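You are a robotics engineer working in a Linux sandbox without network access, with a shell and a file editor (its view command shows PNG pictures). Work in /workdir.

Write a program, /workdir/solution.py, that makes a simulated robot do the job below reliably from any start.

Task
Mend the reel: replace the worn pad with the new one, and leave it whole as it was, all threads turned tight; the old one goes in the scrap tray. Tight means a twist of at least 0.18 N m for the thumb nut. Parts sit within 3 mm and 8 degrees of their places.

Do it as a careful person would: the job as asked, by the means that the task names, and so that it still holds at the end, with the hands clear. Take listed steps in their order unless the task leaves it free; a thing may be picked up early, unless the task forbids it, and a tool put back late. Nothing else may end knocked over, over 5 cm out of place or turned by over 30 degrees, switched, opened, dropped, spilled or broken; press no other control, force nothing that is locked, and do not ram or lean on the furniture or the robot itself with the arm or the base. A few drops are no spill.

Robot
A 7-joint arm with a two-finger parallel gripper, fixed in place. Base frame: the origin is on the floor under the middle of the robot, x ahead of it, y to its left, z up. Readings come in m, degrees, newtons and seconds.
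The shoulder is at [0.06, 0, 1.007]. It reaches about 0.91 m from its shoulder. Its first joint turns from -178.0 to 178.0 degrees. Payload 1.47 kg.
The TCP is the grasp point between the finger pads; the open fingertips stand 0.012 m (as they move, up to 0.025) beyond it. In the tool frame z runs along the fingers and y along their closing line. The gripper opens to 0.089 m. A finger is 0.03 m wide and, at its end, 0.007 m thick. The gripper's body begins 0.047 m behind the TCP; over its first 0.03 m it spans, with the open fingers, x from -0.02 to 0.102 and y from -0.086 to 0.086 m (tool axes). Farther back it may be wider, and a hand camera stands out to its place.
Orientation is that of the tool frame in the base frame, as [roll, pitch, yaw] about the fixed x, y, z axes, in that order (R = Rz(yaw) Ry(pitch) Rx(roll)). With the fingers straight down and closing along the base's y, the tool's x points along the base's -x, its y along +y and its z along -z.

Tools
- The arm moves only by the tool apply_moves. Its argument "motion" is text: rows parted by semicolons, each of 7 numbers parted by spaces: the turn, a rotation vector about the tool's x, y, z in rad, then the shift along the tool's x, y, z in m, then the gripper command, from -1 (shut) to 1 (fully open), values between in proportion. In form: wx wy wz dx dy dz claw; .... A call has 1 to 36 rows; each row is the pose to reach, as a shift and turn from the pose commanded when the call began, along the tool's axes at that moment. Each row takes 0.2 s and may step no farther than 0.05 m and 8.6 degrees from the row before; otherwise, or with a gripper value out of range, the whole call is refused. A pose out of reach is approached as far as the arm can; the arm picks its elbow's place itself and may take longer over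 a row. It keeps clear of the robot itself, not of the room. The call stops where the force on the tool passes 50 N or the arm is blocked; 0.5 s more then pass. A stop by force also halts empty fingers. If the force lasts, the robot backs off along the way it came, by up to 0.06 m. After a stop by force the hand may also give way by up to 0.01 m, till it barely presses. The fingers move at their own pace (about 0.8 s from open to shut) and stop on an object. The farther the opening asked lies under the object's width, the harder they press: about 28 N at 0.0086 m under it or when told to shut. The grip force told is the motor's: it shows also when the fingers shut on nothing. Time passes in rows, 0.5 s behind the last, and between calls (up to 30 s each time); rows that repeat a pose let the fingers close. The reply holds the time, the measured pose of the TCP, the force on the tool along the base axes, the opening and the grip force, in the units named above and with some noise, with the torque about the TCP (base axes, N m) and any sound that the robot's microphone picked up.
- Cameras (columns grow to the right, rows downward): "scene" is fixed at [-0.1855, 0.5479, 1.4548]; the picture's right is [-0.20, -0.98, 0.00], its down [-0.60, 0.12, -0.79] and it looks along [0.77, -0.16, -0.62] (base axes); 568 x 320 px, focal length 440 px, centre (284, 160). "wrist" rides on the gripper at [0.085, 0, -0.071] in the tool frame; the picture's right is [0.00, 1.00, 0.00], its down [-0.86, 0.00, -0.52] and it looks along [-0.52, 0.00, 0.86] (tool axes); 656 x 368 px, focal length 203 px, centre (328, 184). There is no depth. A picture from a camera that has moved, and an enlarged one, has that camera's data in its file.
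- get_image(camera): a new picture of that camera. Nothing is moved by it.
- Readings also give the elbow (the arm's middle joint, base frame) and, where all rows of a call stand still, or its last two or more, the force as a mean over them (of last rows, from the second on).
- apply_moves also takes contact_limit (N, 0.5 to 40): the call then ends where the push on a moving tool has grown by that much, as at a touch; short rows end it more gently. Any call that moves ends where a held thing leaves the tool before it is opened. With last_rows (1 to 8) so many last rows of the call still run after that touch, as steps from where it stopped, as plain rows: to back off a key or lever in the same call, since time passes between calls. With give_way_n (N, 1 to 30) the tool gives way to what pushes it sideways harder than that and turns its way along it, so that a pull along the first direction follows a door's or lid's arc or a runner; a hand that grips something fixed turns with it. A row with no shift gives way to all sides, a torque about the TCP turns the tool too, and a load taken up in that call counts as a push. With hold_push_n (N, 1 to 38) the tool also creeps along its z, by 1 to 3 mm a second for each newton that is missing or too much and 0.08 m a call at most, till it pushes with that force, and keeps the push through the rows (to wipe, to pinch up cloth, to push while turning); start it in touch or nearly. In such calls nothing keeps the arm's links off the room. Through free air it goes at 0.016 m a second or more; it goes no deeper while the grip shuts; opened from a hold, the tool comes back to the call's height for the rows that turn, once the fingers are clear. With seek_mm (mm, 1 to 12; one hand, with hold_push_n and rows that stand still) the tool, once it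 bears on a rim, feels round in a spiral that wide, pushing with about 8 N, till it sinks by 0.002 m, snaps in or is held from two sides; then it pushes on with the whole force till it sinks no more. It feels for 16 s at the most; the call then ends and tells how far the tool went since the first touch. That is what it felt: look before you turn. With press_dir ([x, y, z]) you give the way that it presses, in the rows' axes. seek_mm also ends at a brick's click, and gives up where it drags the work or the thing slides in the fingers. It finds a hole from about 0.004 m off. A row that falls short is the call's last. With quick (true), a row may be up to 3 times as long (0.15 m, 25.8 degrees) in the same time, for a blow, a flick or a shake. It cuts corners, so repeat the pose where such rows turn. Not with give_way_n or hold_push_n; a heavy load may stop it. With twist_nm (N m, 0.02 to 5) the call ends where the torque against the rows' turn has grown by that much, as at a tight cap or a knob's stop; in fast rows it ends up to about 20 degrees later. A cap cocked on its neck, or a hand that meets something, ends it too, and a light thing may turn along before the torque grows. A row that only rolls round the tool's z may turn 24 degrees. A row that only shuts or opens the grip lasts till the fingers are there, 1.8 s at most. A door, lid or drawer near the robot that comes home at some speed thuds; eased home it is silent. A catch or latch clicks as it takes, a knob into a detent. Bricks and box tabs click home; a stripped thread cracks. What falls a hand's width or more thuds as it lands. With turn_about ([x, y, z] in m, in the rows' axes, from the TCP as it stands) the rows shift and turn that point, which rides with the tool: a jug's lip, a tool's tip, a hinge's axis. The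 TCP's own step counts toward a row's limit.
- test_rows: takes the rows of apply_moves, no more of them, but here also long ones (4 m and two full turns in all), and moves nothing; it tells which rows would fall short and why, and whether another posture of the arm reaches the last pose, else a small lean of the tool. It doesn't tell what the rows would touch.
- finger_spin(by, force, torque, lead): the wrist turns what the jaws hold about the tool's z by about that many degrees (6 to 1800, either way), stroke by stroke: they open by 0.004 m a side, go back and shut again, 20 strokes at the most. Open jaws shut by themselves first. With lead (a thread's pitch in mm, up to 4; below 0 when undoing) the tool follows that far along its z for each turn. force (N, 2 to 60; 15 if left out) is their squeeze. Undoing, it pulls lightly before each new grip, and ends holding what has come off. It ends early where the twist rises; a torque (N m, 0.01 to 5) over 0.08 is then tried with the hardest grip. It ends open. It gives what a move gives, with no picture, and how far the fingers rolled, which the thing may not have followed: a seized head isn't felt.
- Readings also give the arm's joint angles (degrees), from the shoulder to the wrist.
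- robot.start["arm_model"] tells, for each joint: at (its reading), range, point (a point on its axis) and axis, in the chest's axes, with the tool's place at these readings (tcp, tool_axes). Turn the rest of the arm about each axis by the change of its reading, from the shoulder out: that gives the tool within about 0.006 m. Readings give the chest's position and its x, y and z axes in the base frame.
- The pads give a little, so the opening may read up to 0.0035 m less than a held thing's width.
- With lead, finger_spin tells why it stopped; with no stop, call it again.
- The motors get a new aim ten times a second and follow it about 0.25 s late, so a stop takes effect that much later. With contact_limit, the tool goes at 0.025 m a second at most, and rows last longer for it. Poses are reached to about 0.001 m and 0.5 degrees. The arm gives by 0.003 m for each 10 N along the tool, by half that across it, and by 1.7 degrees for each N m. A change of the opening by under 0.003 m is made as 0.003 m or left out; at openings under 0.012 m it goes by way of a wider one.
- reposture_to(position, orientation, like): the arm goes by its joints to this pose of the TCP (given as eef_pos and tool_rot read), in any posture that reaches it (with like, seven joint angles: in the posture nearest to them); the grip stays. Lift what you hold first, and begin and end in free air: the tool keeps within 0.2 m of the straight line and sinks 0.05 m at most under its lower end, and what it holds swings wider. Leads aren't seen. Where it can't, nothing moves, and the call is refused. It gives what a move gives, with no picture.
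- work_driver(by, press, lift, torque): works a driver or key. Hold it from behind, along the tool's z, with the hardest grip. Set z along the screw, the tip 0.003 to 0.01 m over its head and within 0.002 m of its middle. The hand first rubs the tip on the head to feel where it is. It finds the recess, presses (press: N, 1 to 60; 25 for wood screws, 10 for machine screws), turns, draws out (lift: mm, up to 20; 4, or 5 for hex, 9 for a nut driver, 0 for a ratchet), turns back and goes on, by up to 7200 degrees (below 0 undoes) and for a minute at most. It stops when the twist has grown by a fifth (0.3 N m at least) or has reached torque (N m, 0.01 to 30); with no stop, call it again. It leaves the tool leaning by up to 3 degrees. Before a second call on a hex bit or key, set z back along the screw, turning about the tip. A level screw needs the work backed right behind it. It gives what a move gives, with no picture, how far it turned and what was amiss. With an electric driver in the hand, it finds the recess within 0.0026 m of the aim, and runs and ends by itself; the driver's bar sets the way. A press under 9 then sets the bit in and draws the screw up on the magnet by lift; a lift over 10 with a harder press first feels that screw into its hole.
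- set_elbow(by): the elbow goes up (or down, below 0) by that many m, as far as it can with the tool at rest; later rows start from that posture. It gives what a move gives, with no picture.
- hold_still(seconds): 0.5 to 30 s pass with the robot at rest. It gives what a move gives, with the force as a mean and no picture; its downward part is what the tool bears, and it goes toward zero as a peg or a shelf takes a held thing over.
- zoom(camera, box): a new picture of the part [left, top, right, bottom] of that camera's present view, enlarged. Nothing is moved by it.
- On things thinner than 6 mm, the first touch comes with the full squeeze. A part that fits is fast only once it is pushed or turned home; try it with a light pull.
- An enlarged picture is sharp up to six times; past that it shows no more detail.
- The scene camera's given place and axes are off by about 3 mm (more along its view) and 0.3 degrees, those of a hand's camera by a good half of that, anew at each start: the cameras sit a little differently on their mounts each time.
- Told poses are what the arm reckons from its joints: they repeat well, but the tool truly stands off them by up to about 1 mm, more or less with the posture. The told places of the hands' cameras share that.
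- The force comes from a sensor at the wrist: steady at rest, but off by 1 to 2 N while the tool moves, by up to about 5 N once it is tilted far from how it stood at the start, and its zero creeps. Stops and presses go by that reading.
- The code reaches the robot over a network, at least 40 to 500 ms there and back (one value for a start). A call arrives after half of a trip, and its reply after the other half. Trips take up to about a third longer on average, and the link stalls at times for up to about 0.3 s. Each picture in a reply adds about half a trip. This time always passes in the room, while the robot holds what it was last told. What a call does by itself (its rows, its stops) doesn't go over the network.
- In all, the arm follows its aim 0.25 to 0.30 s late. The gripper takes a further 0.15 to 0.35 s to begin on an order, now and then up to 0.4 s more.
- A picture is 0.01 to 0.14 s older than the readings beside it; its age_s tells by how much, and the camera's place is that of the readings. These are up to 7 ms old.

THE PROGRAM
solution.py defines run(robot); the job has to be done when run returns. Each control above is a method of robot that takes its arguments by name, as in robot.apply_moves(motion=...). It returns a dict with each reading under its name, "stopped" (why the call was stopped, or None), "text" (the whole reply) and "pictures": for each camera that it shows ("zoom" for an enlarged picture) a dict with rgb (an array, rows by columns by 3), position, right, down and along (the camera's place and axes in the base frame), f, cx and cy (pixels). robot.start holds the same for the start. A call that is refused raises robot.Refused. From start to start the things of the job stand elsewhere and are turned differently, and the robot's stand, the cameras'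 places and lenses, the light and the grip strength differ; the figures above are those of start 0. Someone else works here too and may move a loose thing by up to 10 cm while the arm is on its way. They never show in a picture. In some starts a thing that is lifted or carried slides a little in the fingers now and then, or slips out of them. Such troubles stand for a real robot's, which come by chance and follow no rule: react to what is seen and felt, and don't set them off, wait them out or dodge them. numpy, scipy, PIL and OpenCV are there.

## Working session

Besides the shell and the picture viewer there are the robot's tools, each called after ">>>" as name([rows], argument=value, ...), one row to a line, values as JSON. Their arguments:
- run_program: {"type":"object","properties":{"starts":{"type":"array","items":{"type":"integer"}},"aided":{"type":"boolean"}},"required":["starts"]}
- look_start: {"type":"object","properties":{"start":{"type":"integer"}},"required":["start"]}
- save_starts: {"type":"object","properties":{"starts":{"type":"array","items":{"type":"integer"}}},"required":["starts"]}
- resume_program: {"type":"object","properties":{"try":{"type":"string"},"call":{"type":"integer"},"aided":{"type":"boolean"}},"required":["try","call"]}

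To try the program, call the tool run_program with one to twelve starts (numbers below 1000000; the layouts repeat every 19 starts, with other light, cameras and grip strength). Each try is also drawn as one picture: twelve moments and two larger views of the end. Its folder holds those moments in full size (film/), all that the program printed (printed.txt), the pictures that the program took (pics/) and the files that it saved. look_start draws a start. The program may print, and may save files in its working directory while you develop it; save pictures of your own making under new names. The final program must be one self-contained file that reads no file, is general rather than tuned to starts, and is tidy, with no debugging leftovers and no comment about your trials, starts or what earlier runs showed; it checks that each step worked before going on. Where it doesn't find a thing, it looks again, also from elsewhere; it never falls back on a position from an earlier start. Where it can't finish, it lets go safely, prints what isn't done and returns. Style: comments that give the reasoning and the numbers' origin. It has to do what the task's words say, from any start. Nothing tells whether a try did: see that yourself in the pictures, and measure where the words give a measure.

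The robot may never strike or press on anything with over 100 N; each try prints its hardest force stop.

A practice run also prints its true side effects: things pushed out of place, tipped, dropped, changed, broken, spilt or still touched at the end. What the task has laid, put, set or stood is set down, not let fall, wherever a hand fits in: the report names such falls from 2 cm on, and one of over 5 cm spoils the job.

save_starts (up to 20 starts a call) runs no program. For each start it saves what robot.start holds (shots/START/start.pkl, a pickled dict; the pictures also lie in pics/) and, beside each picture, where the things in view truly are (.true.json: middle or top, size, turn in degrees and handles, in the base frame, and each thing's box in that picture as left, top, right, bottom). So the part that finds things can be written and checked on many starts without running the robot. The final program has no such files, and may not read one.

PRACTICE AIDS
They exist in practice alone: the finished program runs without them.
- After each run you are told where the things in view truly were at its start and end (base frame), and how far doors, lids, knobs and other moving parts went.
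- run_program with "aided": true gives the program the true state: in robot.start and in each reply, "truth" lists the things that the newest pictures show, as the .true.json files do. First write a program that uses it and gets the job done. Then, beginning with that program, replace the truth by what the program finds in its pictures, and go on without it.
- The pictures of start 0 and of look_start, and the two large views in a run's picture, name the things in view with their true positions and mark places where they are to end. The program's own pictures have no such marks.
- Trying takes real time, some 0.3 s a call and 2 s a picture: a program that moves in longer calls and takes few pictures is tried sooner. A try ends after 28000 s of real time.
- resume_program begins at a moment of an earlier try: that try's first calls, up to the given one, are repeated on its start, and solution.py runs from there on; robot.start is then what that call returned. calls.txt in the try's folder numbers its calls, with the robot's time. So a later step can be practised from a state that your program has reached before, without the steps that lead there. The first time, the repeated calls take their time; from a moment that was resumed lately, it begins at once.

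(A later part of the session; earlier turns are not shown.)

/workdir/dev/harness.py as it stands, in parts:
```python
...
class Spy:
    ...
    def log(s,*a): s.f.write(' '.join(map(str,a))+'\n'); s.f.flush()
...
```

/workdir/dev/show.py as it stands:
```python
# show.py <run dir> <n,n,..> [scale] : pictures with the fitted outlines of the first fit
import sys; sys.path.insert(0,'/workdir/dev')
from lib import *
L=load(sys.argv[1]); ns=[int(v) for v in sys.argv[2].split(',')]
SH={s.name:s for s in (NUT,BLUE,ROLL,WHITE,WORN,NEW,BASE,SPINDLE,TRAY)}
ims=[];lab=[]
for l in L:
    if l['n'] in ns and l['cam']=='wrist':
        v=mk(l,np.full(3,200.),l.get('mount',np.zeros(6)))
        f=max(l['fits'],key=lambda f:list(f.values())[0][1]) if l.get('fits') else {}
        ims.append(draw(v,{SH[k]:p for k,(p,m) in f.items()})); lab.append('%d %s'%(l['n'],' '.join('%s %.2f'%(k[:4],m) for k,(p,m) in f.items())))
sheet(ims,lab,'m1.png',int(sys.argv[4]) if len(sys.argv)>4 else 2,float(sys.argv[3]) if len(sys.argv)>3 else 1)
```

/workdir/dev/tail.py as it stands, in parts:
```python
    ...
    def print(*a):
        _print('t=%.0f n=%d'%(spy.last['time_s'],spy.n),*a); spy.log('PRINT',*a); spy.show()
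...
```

```bash
cd /workdir && seg(){ awk -v a=$2 -v b=$3 '$1 ~ /^[0-9]+$/ {p=($1>=a && $1<=b)} p' runs/012_start$1/log.txt | cut -c1-200; }; seg 21 105 116; echo -----; seg 35 128 137;  echo ----; seg 23 126 146
```

```text
105 zoom 
      fit fetch>take>see_held worn 0.99 | worn pad [0.4354, 0.535, 0.8521] tilt 0.2 
106 [18s] mv16  t 229.2 [0.4449, 0.2815, 0.8121] [180.0, 0.2, -174.0] F [-0.2, 0.0, -0.4] T [-0.01, -0.02, 0.01] gap 0.0476 27.9 j7 -159.4  
107 zoom 
      fit scrap>carry>see_held worn 0.99 | worn pad [0.4456, 0.2815, 0.7873] tilt 0.3 
108 zoom 
      fit scrap>confirm>recognise scrap 0.38 worn 0.95 | scrap tray [0.446, 0.2837, 0.7401] tilt 0.0 
109 [7s] mv3  t 231.7 [0.4459, 0.2806, 0.9146] [-179.9, 0.2, -174.0] F [-0.6, -0.1, -0.5] T [0.01, -0.08, 0.02] gap 0.0476 27.5 j7 -152.4  
110 get_image 
      fit scrap>whereabouts>candidates>recognise scrap 0.97 worn 0.74 | scrap tray [0.4431, 0.2829, 0.7402] tilt 0.0 
      fit scrap>whereabouts>candidates>recognise scrap 0.44 worn 0.74 | scrap tray [0.458, 0.2528, 0.7401] tilt 0.0 
      fit scrap>whereabouts>candidates>recognise scrap 0.46 worn 0.74 | scrap tray [0.43, 0.3094, 0.7401] tilt 0.0 
      fit scrap>whereabouts>candidates>recognise scrap 0.41 | scrap tray [0.3741, 0.2612, 0.74] tilt 0.0 
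111 [20s] mv4  t 237.6 [0.4424, 0.2835, 0.8123] [179.8, 0.5, -168.5] F [-0.1, -0.2, 0.1] T [0.03, -0.03, 0.02] gap 0.0476 28.0 j7 -164.9  
112 zoom 
      fit scrap>carry>see_held worn 0.98 | worn pad [0.4422, 0.2834, 0.7875] tilt 0.2 
113 zoom 
      fit scrap>confirm>recognise scrap 0.76 worn 0.91 | scrap tray [0.443, 0.2841, 0.74] tilt 0.0 
114 [5s] mv1  t 239.7 [0.4437, 0.2831, 0.7888] [179.8, 0.4, -168.5] F [-0.4, -0.4, 0.0] T [0.06, -0.08, 0.02] gap 0.0476 27.8 j7 -167.0  
115 [9s] mv7 {'contact_limit': 3} t 242.1 [0.4432, 0.2833, 0.7681] [179.9, 0.4, -168.5] F [-0.5, -0.5, 0.4] T [0.02, -0.07, 0.02] gap 0.0476 27.9 j7 -168.5 STOP in row 7: the force on the tool changed
116 zoom 
      fit scrap>set_down>see_held worn 1.00 | worn pad [0.4432, 0.2837, 0.7436] tilt 0.4 
-----
128 [7s] mv9  t 235.3 [0.2752, 0.5675, 0.8854] [-179.8, -0.1, -140.5] F [-0.3, -0.1, -0.1] T [0.03, -0.04, 0.01] gap 0.0616 0.1 j7 -139.9  
129 zoom 
      fit fetch>approach>confirm>recognise white 0.99 | white flange [0.2751, 0.5667, 0.7398] tilt 0.0 
130 [5s] mv4  t 237.4 [0.2749, 0.5672, 0.797] [-179.9, 0.2, -140.5] F [-0.1, -0.3, 0.0] T [0.04, -0.01, 0.0] gap 0.0397 0.1 j7 -137.3  
131 zoom 
      fit fetch>approach>confirm>recognise white 0.17 | white flange [0.3051, 0.5979, 0.74] tilt 0.0 
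132 [4s] mv3  t 239.0 [0.2744, 0.5664, 0.9148] [-180.0, 0.1, -140.5] F [0.1, 0.0, -0.8] T [-0.01, 0.01, 0.01] gap 0.0397 0.2 j7 -140.7  
133 get_image 
      fit fetch>approach>whereabouts>candidates>recognise white 0.99 | white flange [0.3219, 0.5427, 0.7399] tilt 0.0 
134 [7s] mv8  t 241.8 [0.322, 0.5426, 0.8856] [180.0, 0.1, 164.1] F [-0.5, -0.4, -0.4] T [0.05, -0.07, 0.01] gap 0.0397 0.1 j7 -93.3  
135 zoom 
      fit fetch>approach>confirm>recognise white 0.99 | white flange [0.3215, 0.5428, 0.7399] tilt 0.0 
136 [5s] mv4  t 243.9 [0.3212, 0.5432, 0.7968] [-179.9, 0.0, 179.0] F [-0.1, -0.2, -0.2] T [0.03, -0.04, 0.01] gap 0.0397 0.1 j7 -106.0  
137 zoom 
      fit fetch>approach>confirm>recognise white 0.96 | white flange [0.3217, 0.5428, 0.74] tilt 0.0 
----
126 [9s] mv19 {'contact_limit': 4} t 240.0 [0.2962, 0.4609, 0.8445] [180.0, 0.7, -139.8] F [0.8, 1.4, -1.0] T [0.0, -0.03, 0.0] gap 0.048 27.7 j7 -158.5 STOP in row 8: the force on the tool changed by
127 zoom 
      fit put_on>lower_to>see_held new 0.98 | new pad [0.2976, 0.4621, 0.8194] tilt 1.1 
128 [23s] mv25  t 246.1 [0.2964, 0.4608, 0.8436] [179.9, 0.8, -139.8] F [1.8, 2.4, -1.3] T [0.01, -0.03, 0.01] gap 0.048 27.3 j7 -158.4  
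129 [8s] mv13 {'contact_limit': 4} t 247.8 [0.2962, 0.4609, 0.8349] [-180.0, 0.6, -139.7] F [1.1, 0.3, 0.1] T [0.01, 0.04, 0.0] gap 0.048 27.7 j7 -158.5 STOP in row 5: the force on the tool changed by
130 zoom 
      fit put_on>lower_to>see_held new 0.95 | new pad [0.2976, 0.4621, 0.809] tilt 0.1 
131 [22s] mv25  t 253.9 [0.2963, 0.461, 0.8341] [179.9, 0.8, -139.8] F [2.0, 2.0, -0.9] T [0.04, -0.02, 0.0] gap 0.048 27.6 j7 -158.3  
132 [6s] mv11 {'contact_limit': 4} t 255.4 [0.2961, 0.461, 0.8281] [-180.0, 0.7, -139.7] F [1.1, 1.1, -1.1] T [-0.01, -0.01, 0.0] gap 0.048 27.4 j7 -158.4 STOP in row 3: the force on the tool changed 
133 zoom 
      fit put_on>lower_to>see_held new 0.89 | new pad [0.2977, 0.4621, 0.8029] tilt 0.1 
134 [22s] mv25  t 261.5 [0.2962, 0.4608, 0.8283] [179.9, 0.8, -139.8] F [2.0, 2.5, -1.0] T [-0.03, 0.01, 0.0] gap 0.048 28.3 j7 -158.2  
135 [7s] mv10 {'contact_limit': 4} t 262.9 [0.2961, 0.461, 0.8231] [180.0, 0.7, -139.8] F [0.8, 1.1, -1.0] T [0.02, -0.01, 0.0] gap 0.048 27.7 j7 -158.3 STOP in row 3: the force on the tool changed by
136 zoom 
      fit put_on>lower_to>see_held new 0.91 | new pad [0.2976, 0.4619, 0.7977] tilt 0.2 
137 [23s] mv25  t 269.1 [0.2962, 0.4609, 0.8232] [179.9, 0.8, -139.8] F [1.8, 2.2, -0.8] T [0.02, -0.03, 0.0] gap 0.048 27.5 j7 -158.1  
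138 [10s] mv8 {'contact_limit': 4} t 271.2 [0.2961, 0.4607, 0.8039] [-180.0, 0.7, -139.7] F [1.5, 1.3, -0.7] T [-0.01, 0.04, 0.0] gap 0.048 28.0 j7 -158.1 STOP in row 7: the force on the tool changed 
139 zoom 
      fit put_on>lower_to>see_held new 0.89 | new pad [0.2976, 0.4619, 0.7782] tilt 0.1 
140 [22s] mv25  t 277.5 [0.2961, 0.4606, 0.8036] [179.9, 0.8, -139.8] F [2.4, 2.5, -1.2] T [-0.03, 0.03, -0.01] gap 0.048 27.7 j7 -158.0  
141 [20s] mv19 {'contact_limit': 6} t 282.1 [0.2959, 0.4598, 0.8777] [-180.0, 0.7, -139.8] F [0.4, 0.3, -0.6] T [-0.04, 0.07, 0.0] gap 0.048 27.9 j7 -157.5  
142 zoom 
      fit put_on>centre>see_held new 0.98 | new pad [0.2972, 0.4609, 0.8521] tilt 0.4 
143 zoom 
      fit put_on>centre>see_reel>fit_reel reel 1.00 spindle 0.92 new 0.97 | reel [0.2975, 0.4617, 0.74] tilt 0.0 reel [0.2975, 0.4617] yaw 96.9
144 [4s] mv1  t 283.9 [0.296, 0.4607, 0.8692] [-179.9, 1.3, -139.7] F [0.3, 0.4, -0.4] T [-0.04, 0.06, -0.01] gap 0.048 27.9 j7 -157.0  
145 [19s] mv20 {'contact_limit': 4} t 289.0 [0.2963, 0.4605, 0.7947] [-179.9, 1.2, -139.7] F [0.2, 0.2, 0.1] T [-0.05, 0.05, 0.0] gap 0.048 28.0 j7 -157.6 STOP in row 20: the force on the tool changed
146 [5s] mv1  t 290.5 [0.2963, 0.4605, 0.7946] [-179.9, 1.2, -139.7] F [0.3, 0.3, -0.4] T [-0.05, 0.05, 0.0] gap 0.0619 0.1 j7 -157.6  
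```

```bash
cd /workdir && for s in 21 23 24 26 27 28 29 30 33 35 36 38; do echo -n "$s wiggles $(grep -c ' mv25 ' runs/012_start$s/log.txt) T: "; tail -22 runs/012_start$s/log.txt | grep -E '^[0-9]+ .* mv' | sed -E 's/.*T \[[^,]*, [^,]*, ([^]]*)\].*/\1/' | tr '\n' ' '; echo; done; tail -32 runs/012_start24/log.txt | cut -c1-220 | head -22
```

```text
21 wiggles 5 T: -0.08 0.15 0.16 0.25 0.26 0.31 0.36 0.03 0.02 0.02 0.02 
23 wiggles 6 T: 0.16 0.13 0.14 0.2 0.26 0.34 0.38 0.0 0.01 0.01 -0.01 
24 wiggles 6 T: 0.03 0.22 0.22 0.22 0.23 0.33 0.42 0.01 0.0 0.0 0.0 
26 wiggles 0 T: -0.11 0.2 0.2 0.21 0.16 0.3 0.4 0.0 0.0 0.0 0.0 
27 wiggles 1 T: 0.13 0.16 0.34 0.23 0.37 0.29 0.44 0.0 0.01 0.0 0.01 
28 wiggles 1 T: -0.18 0.23 0.22 0.16 0.21 0.38 0.44 0.01 0.01 0.0 0.01 
29 wiggles 3 T: 0.19 0.06 0.15 0.29 0.26 0.36 0.41 -0.02 0.0 -0.01 -0.02 
30 wiggles 6 T: -0.01 -0.04 0.16 0.21 0.28 0.34 0.41 0.0 -0.02 0.0 -0.01 
33 wiggles 1 T: -0.01 0.29 0.34 0.27 0.44 0.0 0.01 0.01 0.01 
35 wiggles 0 T: 0.21 0.21 0.26 0.33 0.23 0.27 0.44 0.01 0.0 0.01 0.01 
36 wiggles 1 T: 0.22 0.26 0.24 0.29 0.33 0.27 0.46 0.01 0.01 0.01 0.03 
38 wiggles 3 T: -0.15 0.25 0.27 0.25 0.3 0.3 0.44 0.0 0.01 0.0 0.01 
231 [17s] mv15  t 423.4 [0.3294, 0.5908, 0.8516] [179.9, -0.4, -136.7] F [0.2, 0.3, 0.0] T [-0.02, 0.06, 0.0] gap 0.0422 0.1 j7 -151.3  
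232 zoom 
      fit tighten>run_down>reach_nut>check_top>see_reel>fit_reel reel 1.00 white 0.90 blue 1.00 thumb 0.95 | thumb nut [0.3293, 0.5905, 0.8261] tilt 0.0 reel [0.3292, 0.5907] yaw 134.6
233 [3s] mv2 {'contact_limit': 5} t 424.9 [0.3294, 0.5908, 0.8527] [179.9, -0.4, -136.9] F [0.2, 0.2, 0.4] T [-0.01, 0.05, 0.01] gap 0.0422 0.0 j7 -151.2  
234 [124s] mv36 {'twist_nm': 0.15} t 433.4 [0.3296, 0.5906, 0.8514] [179.9, -0.1, -92.0] F [0.8, 0.5, 0.1] T [-0.04, 0.02, 0.0] gap 0.0278 28.0 j7 141.1  
235 [13s] mv15  t 437.6 [0.3287, 0.5911, 0.8518] [-179.8, -0.5, -136.9] F [-0.1, 0.3, 0.3] T [-0.02, 0.03, 0.01] gap 0.0422 0.1 j7 -151.4  
236 zoom 
      fit tighten>run_down>reach_nut>check_top>see_reel>fit_reel reel 1.00 white 0.90 blue 1.00 thumb 0.98 | thumb nut [0.3294, 0.5907, 0.825] tilt 0.0 reel [0.3294, 0.5909] yaw 134.6
237 [68s] mv36 {'twist_nm': 0.15} t 446.2 [0.3293, 0.5905, 0.8506] [179.8, 0.0, -69.3] F [1.3, 0.9, 0.1] T [-0.09, 0.29, -0.1] gap 0.0278 28.3 j7 120.0 STOP in row 35: the torque grew by the amount asked; the commanded  
238 [7s] mv5  t 448.7 [0.3295, 0.5903, 0.8509] [-180.0, 0.0, 20.9] F [0.5, 0.2, 0.0] T [0.0, 0.11, 0.0] gap 0.0422 0.0 j7 36.3  
239 [5s] mv1  t 450.3 [0.3295, 0.5902, 0.8508] [-180.0, 0.1, 20.8] F [0.7, 0.5, -0.1] T [0.29, 0.09, 0.03] gap 0.0278 27.7 j7 36.4  
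240 [5s] mv1  t 451.2 [0.3295, 0.5902, 0.8508] [179.9, 0.1, 19.6] F [0.5, 0.7, -0.3] T [0.2, -0.07, 0.22] gap 0.0278 27.8 j7 37.5  
241 [5s] mv1  t 452.2 [0.3295, 0.5902, 0.8507] [179.9, 0.1, 17.6] F [0.5, 1.5, 0.0] T [-0.15, 0.02, 0.22] gap 0.0278 28.4 j7 39.4  
242 [5s] mv1  t 453.1 [0.3295, 0.5903, 0.8507] [179.9, 0.1, 15.5] F [-0.4, 1.0, 0.3] T [-0.36, 0.06, 0.22] gap 0.0278 27.7 j7 41.4  
243 [5s] mv1  t 454.1 [0.3295, 0.5903, 0.8507] [179.8, 0.1, 13.7] F [0.3, 0.9, 0.0] T [-0.31, 0.1, 0.23] gap 0.0278 28.6 j7 43.0  
244 [5s] mv1  t 455.0 [0.3295, 0.5903, 0.8506] [179.8, 0.2, 11.6] F [1.0, 1.6, 0.0] T [-0.08, -0.03, 0.33] gap 0.0278 28.0 j7 45.0  
245 [5s] mv1  t 456.0 [0.3295, 0.5903, 0.8506] [179.7, 0.2, 9.5] F [0.2, -0.4, 0.0] T [0.12, -0.01, 0.42] gap 0.0278 28.1 j7 47.0  
246 [4s] mv1  t 457.3 [0.3295, 0.5903, 0.8506] [179.7, 0.2, 8.9] F [-0.1, 0.2, 0.1] T [0.0, 0.03, 0.01] gap 0.0422 0.0 j7 47.6  
247 [2s] mv1  t 458.3 [0.3297, 0.5896, 0.884] [-179.8, 0.3, 8.9] F [0.3, -0.1, 0.0] T [0.04, 0.06, 0.0] gap 0.0422 0.0 j7 48.0  
248 zoom 
      fit tighten>check_top>see_reel>fit_reel reel 1.00 white 0.87 blue 0.78 thumb 0.98 | thumb nut [0.3295, 0.5905, 0.8248] tilt 0.0 reel [0.3295, 0.5908] yaw 134.6
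PRINT Done: the reel is whole with the new pad, the nut is tight and the worn pad is in the tray.
```

```bash
cd /workdir && for s in 21 24 30 29 38; do echo "== $s"; python - $s <<'E'
import sys,re
L=open(f'runs/012_start{sys.argv[1]}/log.txt').read().split('\n')
idx=[i for i,l in enumerate(L) if ' mv25 ' in l]
keep=set()
for i in idx: keep|=set(range(i-3,i+2))
for i in idx:
    j=i
    while 'centre>see_held' not in L[j]: j-=1
    keep|={j,j+2,j+3}
for i in sorted(keep):
    l=L[i]
    if l.endswith('zoom '): continue
    l=re.sub(r' j7.*?(STOP|$).*',r' \1',l); l=re.sub(r'\[\d+s\] ','',l); l=re.sub(r"\{'contact_limit': (\d+)\}",r'c\1',l); l=l.replace('      fit put_on>','   ').replace('see_reel>fit_reel ','')
    print(l[:170])
E
done
```

```text
== 21
   centre>see_held new 0.98 | new pad [0.4352, 0.5343, 0.8519] tilt 0.1 
   centre>reel 0.99 spindle 0.87 new 0.97 | reel [0.4355, 0.5345, 0.74] tilt 0.0 reel [0.4355, 0.5345] yaw 127.6
131 mv1  t 265.8 [0.4359, 0.5346, 0.8678] [-180.0, -0.1, -147.4] F [-0.4, -0.4, 0.2] T [0.05, -0.07, 0.02] gap 0.048 27.6 
132 mv19 c4 t 268.2 [0.4366, 0.5346, 0.8436] [-180.0, -0.1, -147.4] F [-0.7, -0.7, 0.3] T [0.02, -0.04, 0.02] gap 0.0476 26.9 STOP
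   lower_to>see_held new 0.96 | new pad [0.4364, 0.5345, 0.8192] tilt 0.4 
134 mv25  t 274.6 [0.4361, 0.5349, 0.8428] [-180.0, -0.1, -147.4] F [-0.5, -0.7, 0.3] T [0.01, -0.04, 0.02] gap 0.0476 26.6 
135 mv13 c4 t 278.4 [0.4367, 0.5343, 0.7937] [-180.0, 0.0, -147.4] F [-0.6, -0.2, 1.0] T [0.0, -0.08, 0.02] gap 0.0476 26.2 STOP
   centre>see_held white 0.99 | white flange [0.4345, 0.5336, 0.8517] tilt 0.2 
   centre>reel 1.00 new 0.93 white 1.00 | new pad [0.4356, 0.5342, 0.77] tilt 0.0 reel [0.4356, 0.5344] yaw 127.5
150 mv1  t 302.1 [0.4375, 0.535, 0.8744] [-179.9, -0.4, -147.5] F [-0.4, -0.3, -0.6] T [0.03, -0.06, 0.03] gap 0.0236 27.9 
151 mv17 c4 t 304.6 [0.4375, 0.5351, 0.8509] [-179.9, -0.4, -147.5] F [-0.6, -0.1, -0.2] T [0.01, -0.08, 0.03] gap 0.0236 27.7 STOP
   lower_to>see_held white 0.95 | white flange [0.4361, 0.5345, 0.8201] tilt 0.3 
153 mv25  t 311.0 [0.4375, 0.5353, 0.8504] [-179.9, -0.4, -147.4] F [-0.9, -0.5, -0.2] T [0.04, -0.09, 0.02] gap 0.0236 27.3 
154 mv11 c4 t 312.5 [0.4371, 0.535, 0.8465] [-179.9, -0.4, -147.4] F [-0.3, -0.1, -0.1] T [0.02, -0.05, 0.02] gap 0.0236 28.2 STOP
   lower_to>see_held white 0.99 | white flange [0.4358, 0.5345, 0.816] tilt 0.5 
156 mv25  t 318.9 [0.4373, 0.5352, 0.8461] [-179.9, -0.4, -147.4] F [-0.8, -0.4, -0.3] T [0.03, -0.08, 0.02] gap 0.0236 27.9 
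157 mv10 c4 t 321.9 [0.4372, 0.5349, 0.8097] [-179.9, -0.4, -147.5] F [-0.8, -0.1, 0.8] T [-0.02, -0.1, 0.03] gap 0.0236 28.5 STOP
   centre>see_held ribbon 0.99 | ribbon roll [0.4353, 0.5346, 0.8519] tilt 0.1 
   centre>reel 1.00 white 1.00 ribbon 1.00 | white flange [0.4359, 0.5345, 0.7791] tilt 0.0 reel [0.4358, 0.5344] yaw 127.6
172 mv1  t 344.7 [0.4361, 0.5351, 0.8688] [179.9, -0.6, -147.4] F [-0.5, -0.1, -0.1] T [0.01, -0.07, 0.02] gap 0.0556 28.3 
173 mv16 c4 t 348.2 [0.4364, 0.5356, 0.8269] [179.9, -0.7, -147.4] F [-0.1, 0.0, 0.6] T [-0.04, 0.0, 0.02] gap 0.0556 27.9 STOP
   lower_to>see_held ribbon 0.97 | ribbon roll [0.4362, 0.5355, 0.8008] tilt 0.2 
175 mv25  t 354.5 [0.4364, 0.5354, 0.8255] [179.9, -0.6, -147.4] F [-0.3, -0.2, -0.3] T [0.02, -0.04, 0.02] gap 0.0556 27.7 
176 mv5 c4 t 356.7 [0.4363, 0.535, 0.809] [179.9, -0.6, -147.4] F [-0.3, -0.6, 0.5] T [0.05, -0.05, 0.02] gap 0.0556 27.7 STOP
   centre>see_held blue 0.99 | blue flange [0.4344, 0.5345, 0.8525] tilt 0.4 
   centre>reel 1.00 white 1.00 ribbon 0.93 blue 1.00 | ribbon roll [0.4358, 0.5352, 0.783] tilt 0.0 reel [0.4355, 0.5344] yaw 127.6
191 mv1  t 377.9 [0.4363, 0.5344, 0.8745] [179.9, -0.8, -147.7] F [-0.8, -0.2, -0.3] T [0.01, -0.12, 0.03] gap 0.0296 28.2 
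192 mv10 c4 t 380.4 [0.4366, 0.5349, 0.8502] [179.9, -0.8, -147.7] F [-0.4, -0.2, -0.2] T [0.03, -0.06, 0.02] gap 0.0296 28.2 STOP
   lower_to>see_held blue 0.93 | blue flange [0.4361, 0.5346, 0.8198] tilt 0.7 
194 mv25  t 386.8 [0.4361, 0.5348, 0.8493] [179.9, -0.8, -147.7] F [-0.5, 0.1, -0.3] T [-0.04, -0.07, 0.03] gap 0.0296 28.1 
195 mv4 c4 t 389.0 [0.436, 0.5349, 0.8384] [179.9, -0.8, -147.7] F [-0.3, 0.0, 0.6] T [-0.07, -0.02, 0.03] gap 0.0296 28.0 STOP
== 24
   centre>see_held white 1.00 | white flange [0.3289, 0.5909, 0.8518] tilt 0.2 
   centre>reel 1.00 new 1.00 white 0.94 | new pad [0.3293, 0.5908, 0.7699] tilt 0.0 reel [0.3295, 0.5908] yaw 134.7
142 mv1  t 250.1 [0.3299, 0.5915, 0.8736] [180.0, -0.5, -136.9] F [0.0, 0.3, -0.1] T [0.0, 0.02, 0.0] gap 0.0226 27.9 
143 mv17 c4 t 252.4 [0.3301, 0.591, 0.8505] [180.0, -0.6, -136.9] F [0.1, 0.3, -0.1] T [0.0, 0.03, 0.02] gap 0.0226 28.2 STOP
   lower_to>see_held white 0.99 | white flange [0.329, 0.5906, 0.8199] tilt 0.2 
145 mv25  t 258.4 [0.3298, 0.5912, 0.8499] [180.0, -0.5, -136.9] F [0.0, 0.0, -0.2] T [-0.02, 0.0, 0.01] gap 0.0226 26.9 
146 mv11 c4 t 259.7 [0.33, 0.591, 0.8466] [180.0, -0.5, -136.9] F [-0.2, -0.4, -0.1] T [0.01, 0.0, -0.01] gap 0.0226 27.4 STOP
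   lower_to>see_held white 1.00 | white flange [0.3291, 0.5907, 0.8161] tilt 0.2 
148 mv25  t 265.8 [0.3299, 0.591, 0.8462] [180.0, -0.5, -136.9] F [0.1, -0.3, -0.2] T [-0.02, 0.03, 0.02] gap 0.0226 27.7 
149 mv10 c4 t 267.8 [0.3299, 0.5909, 0.8279] [180.0, -0.5, -136.9] F [-0.6, -0.6, 0.0] T [-0.01, -0.05, 0.01] gap 0.0226 28.1 STOP
   lower_to>see_held white 0.95 | white flange [0.329, 0.5907, 0.7974] tilt 0.3 
151 mv25  t 273.8 [0.3297, 0.5911, 0.8268] [-179.9, -0.6, -136.9] F [-0.7, -2.4, 0.6] T [-0.07, -0.03, 0.01] gap 0.0226 28.0 
152 mv6 c4 t 275.9 [0.3299, 0.591, 0.8124] [180.0, -0.5, -136.9] F [-0.4, -0.2, -0.2] T [-0.05, 0.0, 0.01] gap 0.0226 28.1 STOP
   lower_to>see_held white 0.92 | white flange [0.329, 0.5908, 0.7818] tilt 0.1 
154 mv25  t 281.9 [0.3297, 0.5911, 0.811] [-179.9, -0.6, -136.9] F [-0.1, -2.4, 0.4] T [-0.04, 0.07, 0.0] gap 0.0226 27.7 
155 mv2 c4 t 283.2 [0.3298, 0.5909, 0.8097] [180.0, -0.5, -136.9] F [-0.4, -0.7, 0.1] T [0.0, 0.01, 0.01] gap 0.0226 27.6 STOP
   centre>see_held ribbon 0.99 | ribbon roll [0.3291, 0.5915, 0.8523] tilt 0.2 
   centre>reel 1.00 white 1.00 ribbon 1.00 | white flange [0.329, 0.5912, 0.779] tilt 0.0 reel [0.3292, 0.591] yaw 134.7
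170 mv1  t 303.6 [0.3305, 0.5917, 0.8692] [-179.9, -0.9, -137.3] F [-0.3, 0.2, 0.1] T [0.0, -0.02, 0.01] gap 0.0551 26.6 
171 mv16 c4 t 307.0 [0.3303, 0.5921, 0.8266] [-179.9, -0.9, -137.3] F [0.0, 0.0, 0.8] T [0.01, 0.03, 0.0] gap 0.0551 26.6 STOP
   lower_to>see_held ribbon 0.97 | ribbon roll [0.3296, 0.5919, 0.8007] tilt 0.4 
173 mv25  t 313.0 [0.3306, 0.5915, 0.8254] [-179.9, -0.9, -137.2] F [-0.4, -0.5, -0.1] T [-0.03, 0.04, 0.01] gap 0.0551 26.7 
174 mv5 c4 t 315.0 [0.3297, 0.5917, 0.8092] [-179.9, -0.9, -137.2] F [-0.5, -0.4, -0.1] T [-0.04, 0.01, 0.0] gap 0.0551 26.2 STOP
   centre>see_held blue 1.00 | blue flange [0.3288, 0.5906, 0.8519] tilt 0.2 
   centre>reel 1.00 white 1.00 ribbon 0.90 blue 1.00 | ribbon roll [0.3292, 0.5918, 0.783] tilt 0.0 reel [0.3294, 0.5909] yaw 134.7
190 mv1  t 333.9 [0.3305, 0.5913, 0.8742] [-179.9, -0.7, -137.1] F [-0.1, 0.5, -0.3] T [-0.04, 0.01, 0.02] gap 0.03 28.1 
191 mv10 c4 t 335.4 [0.3302, 0.5912, 0.8674] [-179.8, -0.7, -137.1] F [-0.2, -0.4, -0.7] T [-0.02, 0.04, 0.0] gap 0.03 27.8 STOP
   lower_to>see_held blue 1.00 | blue flange [0.3297, 0.5913, 0.8375] tilt 0.4 
193 mv25  t 341.5 [0.3305, 0.5909, 0.8672] [-179.8, -0.7, -137.1] F [0.0, 0.1, -0.6] T [0.01, 0.01, 0.01] gap 0.03 27.9 
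194 mv9 c4 t 344.2 [0.33, 0.5908, 0.8383] [-179.9, -0.7, -137.1] F [0.0, 0.0, 0.6] T [0.03, 0.05, 0.0] gap 0.03 27.7 STOP
== 30
   centre>see_held white 0.97 | white flange [0.5268, 0.4995, 0.8525] tilt 0.5 
   centre>reel 1.00 new 0.97 white 1.00 | new pad [0.5262, 0.4995, 0.77] tilt 0.0 reel [0.5261, 0.4995] yaw 120.3
177 mv1  t 329.7 [0.5275, 0.4992, 0.8747] [179.8, -0.4, -156.0] F [0.2, 0.7, -0.2] T [-0.1, 0.03, 0.0] gap 0.0236 27.8 
178 mv17 c4 t 332.7 [0.5268, 0.4994, 0.8401] [179.9, -0.5, -156.0] F [-0.7, -0.3, -0.6] T [-0.07, 0.08, -0.01] gap 0.0236 28.0 STOP
   lower_to>see_held white 0.95 | white flange [0.5263, 0.4998, 0.8091] tilt 0.7 
180 mv25  t 339.0 [0.5268, 0.4994, 0.8387] [179.8, -0.5, -156.0] F [-2.2, 1.3, -0.3] T [-0.07, 0.09, -0.01] gap 0.0236 27.6 
181 mv8 c4 t 341.0 [0.5266, 0.4994, 0.8241] [179.9, -0.4, -156.0] F [-0.8, 1.0, -0.6] T [-0.11, 0.07, -0.01] gap 0.0236 27.7 STOP
   lower_to>see_held white 0.97 | white flange [0.5263, 0.4994, 0.7927] tilt 0.5 
183 mv25  t 347.3 [0.5268, 0.4994, 0.8228] [179.8, -0.5, -156.0] F [-1.9, 1.2, -0.1] T [-0.08, 0.11, -0.01] gap 0.0236 28.2 
184 mv4 c4 t 348.7 [0.5266, 0.4996, 0.8185] [179.8, -0.5, -156.0] F [-3.5, -0.2, 0.4] T [-0.08, 0.11, -0.01] gap 0.0236 27.7 STOP
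   lower_to>see_held white 0.92 | white flange [0.5262, 0.4994, 0.7875] tilt 0.6 
186 mv25  t 355.0 [0.5268, 0.4992, 0.8173] [179.8, -0.5, -156.0] F [-2.8, 0.6, 0.3] T [-0.1, 0.05, -0.01] gap 0.0236 27.5 
187 mv3 c4 t 356.7 [0.5269, 0.4995, 0.8101] [179.9, -0.5, -156.0] F [-0.8, 1.1, -0.2] T [-0.12, 0.05, -0.01] gap 0.0236 27.6 STOP
   centre>see_held blue 1.00 | blue flange [0.5259, 0.4999, 0.8524] tilt 0.3 
   centre>reel 1.00 white 1.00 ribbon 0.90 blue 1.00 | ribbon roll [0.527, 0.5002, 0.783] tilt 0.0 reel [0.5262, 0.4994] yaw 120.3
218 mv1  t 402.6 [0.5277, 0.5, 0.8746] [-179.8, -0.2, -155.5] F [0.4, 0.3, -0.6] T [-0.06, 0.07, -0.01] gap 0.0295 28.1 
219 mv10 c4 t 404.1 [0.5272, 0.5002, 0.8679] [-179.8, -0.3, -155.5] F [-0.6, 0.4, -0.4] T [-0.11, 0.03, -0.01] gap 0.0295 27.9 STOP
   lower_to>see_held blue 0.99 | blue flange [0.5268, 0.4999, 0.8374] tilt 0.6 
221 mv25  t 410.6 [0.5273, 0.4995, 0.8675] [-179.8, -0.2, -155.5] F [0.4, 0.1, -0.4] T [-0.01, 0.12, -0.01] gap 0.0295 27.7 
222 mv8 c4 t 412.8 [0.527, 0.4995, 0.8503] [-179.8, -0.2, -155.5] F [0.2, 0.2, -0.7] T [-0.04, 0.05, 0.0] gap 0.0295 28.1 STOP
   lower_to>see_held blue 0.93 | blue flange [0.5267, 0.4996, 0.82] tilt 0.8 
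224 mv25  t 419.1 [0.5269, 0.4993, 0.8504] [-179.8, -0.2, -155.5] F [-0.5, 0.7, -0.3] T [-0.04, 0.08, -0.01] gap 0.0295 27.5 
225 mv4 c4 t 420.5 [0.5269, 0.4993, 0.8466] [-179.8, -0.3, -155.5] F [0.1, 0.8, -0.7] T [-0.07, 0.08, -0.01] gap 0.0295 27.8 STOP
   lower_to>see_held blue 0.93 | blue flange [0.5264, 0.4991, 0.816] tilt 1.0 
227 mv25  t 426.9 [0.5269, 0.4991, 0.8461] [-179.8, -0.2, -155.5] F [-0.7, 0.9, -0.3] T [-0.06, 0.05, -0.01] gap 0.0295 28.2 
228 mv3 c4 t 428.6 [0.5268, 0.4996, 0.8385] [-179.8, -0.2, -155.5] F [-0.4, 0.3, 0.3] T [-0.05, 0.06, -0.01] gap 0.0295 27.2 STOP
== 29
   centre>see_held new 0.98 | new pad [0.2972, 0.5185, 0.8527] tilt 0.2 
   centre>reel 1.00 spindle 0.80 new 0.93 | reel [0.2972, 0.5178, 0.74] tilt 0.0 reel [0.2972, 0.5178] yaw 140.2
125 mv1  t 234.2 [0.2975, 0.5177, 0.8678] [-179.9, -0.1, -137.2] F [0.2, 0.2, 0.1] T [-0.05, 0.03, -0.01] gap 0.0477 26.4 
126 mv20 c4 t 236.5 [0.2978, 0.5175, 0.8439] [-179.9, -0.1, -137.2] F [-0.6, -0.3, 1.1] T [0.02, -0.04, -0.01] gap 0.0477 27.1 STOP
   lower_to>see_held new 0.96 | new pad [0.2977, 0.5171, 0.8194] tilt 0.2 
128 mv25  t 242.6 [0.2972, 0.5176, 0.8433] [-180.0, 0.0, -137.2] F [-0.6, 0.8, 0.3] T [-0.02, 0.01, -0.01] gap 0.0477 26.7 
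129 mv13 c4 t 246.2 [0.2976, 0.5181, 0.7935] [-180.0, 0.0, -137.2] F [-0.2, -0.2, 0.5] T [-0.01, -0.02, -0.01] gap 0.0477 26.4 STOP
   centre>see_held white 1.00 | white flange [0.2972, 0.5176, 0.8439] tilt 0.7 
   centre>reel 1.00 new 0.87 white 1.00 | new pad [0.2972, 0.5177, 0.77] tilt 0.0 reel [0.2972, 0.5179] yaw 140.2
147 mv1  t 270.3 [0.2975, 0.5176, 0.8748] [-179.8, -0.4, -137.2] F [0.1, 0.1, -0.1] T [-0.03, 0.02, -0.01] gap 0.0237 28.0 
148 mv17 c4 t 272.6 [0.2975, 0.5184, 0.8507] [-179.8, -0.4, -137.1] F [-0.4, 0.1, -0.1] T [-0.02, -0.07, -0.01] gap 0.0237 27.7 STOP
   lower_to>see_held white 0.99 | white flange [0.2976, 0.5181, 0.8196] tilt 0.2 
150 mv25  t 278.7 [0.2974, 0.5176, 0.8499] [-179.8, -0.3, -137.1] F [-0.4, 0.8, -0.3] T [-0.02, 0.02, -0.01] gap 0.0237 27.6 
151 mv11 c4 t 280.0 [0.2978, 0.5178, 0.8465] [-179.8, -0.4, -137.2] F [-0.3, -0.1, -0.8] T [0.02, 0.01, -0.02] gap 0.0237 28.0 STOP
   lower_to>see_held white 1.00 | white flange [0.2973, 0.5174, 0.8159] tilt 0.3 
153 mv25  t 286.0 [0.2973, 0.5177, 0.8456] [-179.8, -0.3, -137.2] F [-0.5, 0.9, -0.3] T [0.02, 0.01, -0.01] gap 0.0237 28.3 
154 mv10 c4 t 289.0 [0.2975, 0.518, 0.8096] [-179.8, -0.3, -137.2] F [-0.3, -0.2, 0.3] T [0.0, -0.03, -0.01] gap 0.0237 28.2 STOP
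== 38
   centre>see_held white 0.95 | white flange [0.4435, 0.561, 0.8521] tilt 0.6 
   centre>reel 1.00 new 0.97 white 1.00 | new pad [0.4424, 0.561, 0.7699] tilt 0.0 reel [0.4428, 0.561] yaw 99.4
158 mv1  t 305.9 [0.4428, 0.5612, 0.8745] [-179.8, -0.9, -146.8] F [-0.2, 0.1, -0.2] T [-0.02, -0.04, 0.01] gap 0.0224 27.4 
159 mv17 c4 t 308.4 [0.444, 0.561, 0.8515] [-179.8, -0.9, -146.8] F [-0.2, 0.0, 0.0] T [-0.03, -0.01, 0.01] gap 0.0224 27.5 STOP
   lower_to>see_held white 0.99 | white flange [0.4438, 0.5609, 0.8201] tilt 0.1 
161 mv25  t 314.7 [0.4435, 0.5606, 0.8507] [-179.8, -0.9, -146.8] F [0.2, 0.8, -0.5] T [-0.04, -0.02, 0.0] gap 0.0224 28.0 
162 mv11 c4 t 318.1 [0.4439, 0.5615, 0.8103] [-179.9, -0.7, -146.8] F [-0.1, 0.1, 0.4] T [-0.01, -0.01, 0.01] gap 0.0224 27.9 STOP
   centre>see_held blue 0.97 | blue flange [0.4433, 0.5616, 0.852] tilt 0.2 
   centre>reel 1.00 white 1.00 ribbon 0.93 blue 1.00 | ribbon roll [0.4425, 0.5619, 0.783] tilt 0.0 reel [0.443, 0.5614] yaw 99.4
194 mv1  t 365.8 [0.4436, 0.5616, 0.8743] [180.0, -0.6, -147.0] F [0.3, -0.4, -0.1] T [0.04, 0.03, 0.0] gap 0.0276 27.5 
195 mv10 c4 t 367.3 [0.4437, 0.562, 0.8679] [180.0, -0.6, -147.0] F [-0.6, -0.5, -0.6] T [0.01, -0.05, 0.0] gap 0.0276 27.7 STOP
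   lower_to>see_held blue 1.00 | blue flange [0.4435, 0.5618, 0.8371] tilt 0.2 
197 mv25  t 373.6 [0.4439, 0.5616, 0.8671] [180.0, -0.5, -147.0] F [0.0, 0.2, -0.7] T [-0.03, -0.02, 0.0] gap 0.0276 27.9 
198 mv8 c4 t 375.8 [0.4437, 0.5616, 0.8508] [180.0, -0.6, -147.0] F [0.0, 0.1, -0.5] T [-0.02, -0.02, 0.01] gap 0.0276 27.6 STOP
   lower_to>see_held blue 0.93 | blue flange [0.4436, 0.5615, 0.82] tilt 0.3 
200 mv25  t 382.1 [0.444, 0.5612, 0.8505] [180.0, -0.6, -147.0] F [-0.6, 0.0, -0.7] T [0.0, 0.03, -0.01] gap 0.0276 28.5 
201 mv4 c4 t 384.0 [0.4438, 0.561, 0.8386] [180.0, -0.5, -147.0] F [-0.4, -0.5, 0.4] T [0.04, -0.02, -0.01] gap 0.0276 28.0 STOP
```

```bash
cd /workdir && grep -h heard runs/012_*/log.txt | cut -c1-40,150-260; python dev/show.py runs/012_start30 109,112,114,119
```

```text
105 [7s] mv12  t 207.6 [0.5687, 0.4309,  the held thing left the tool; the commanded pose is ['heard: thud']
```

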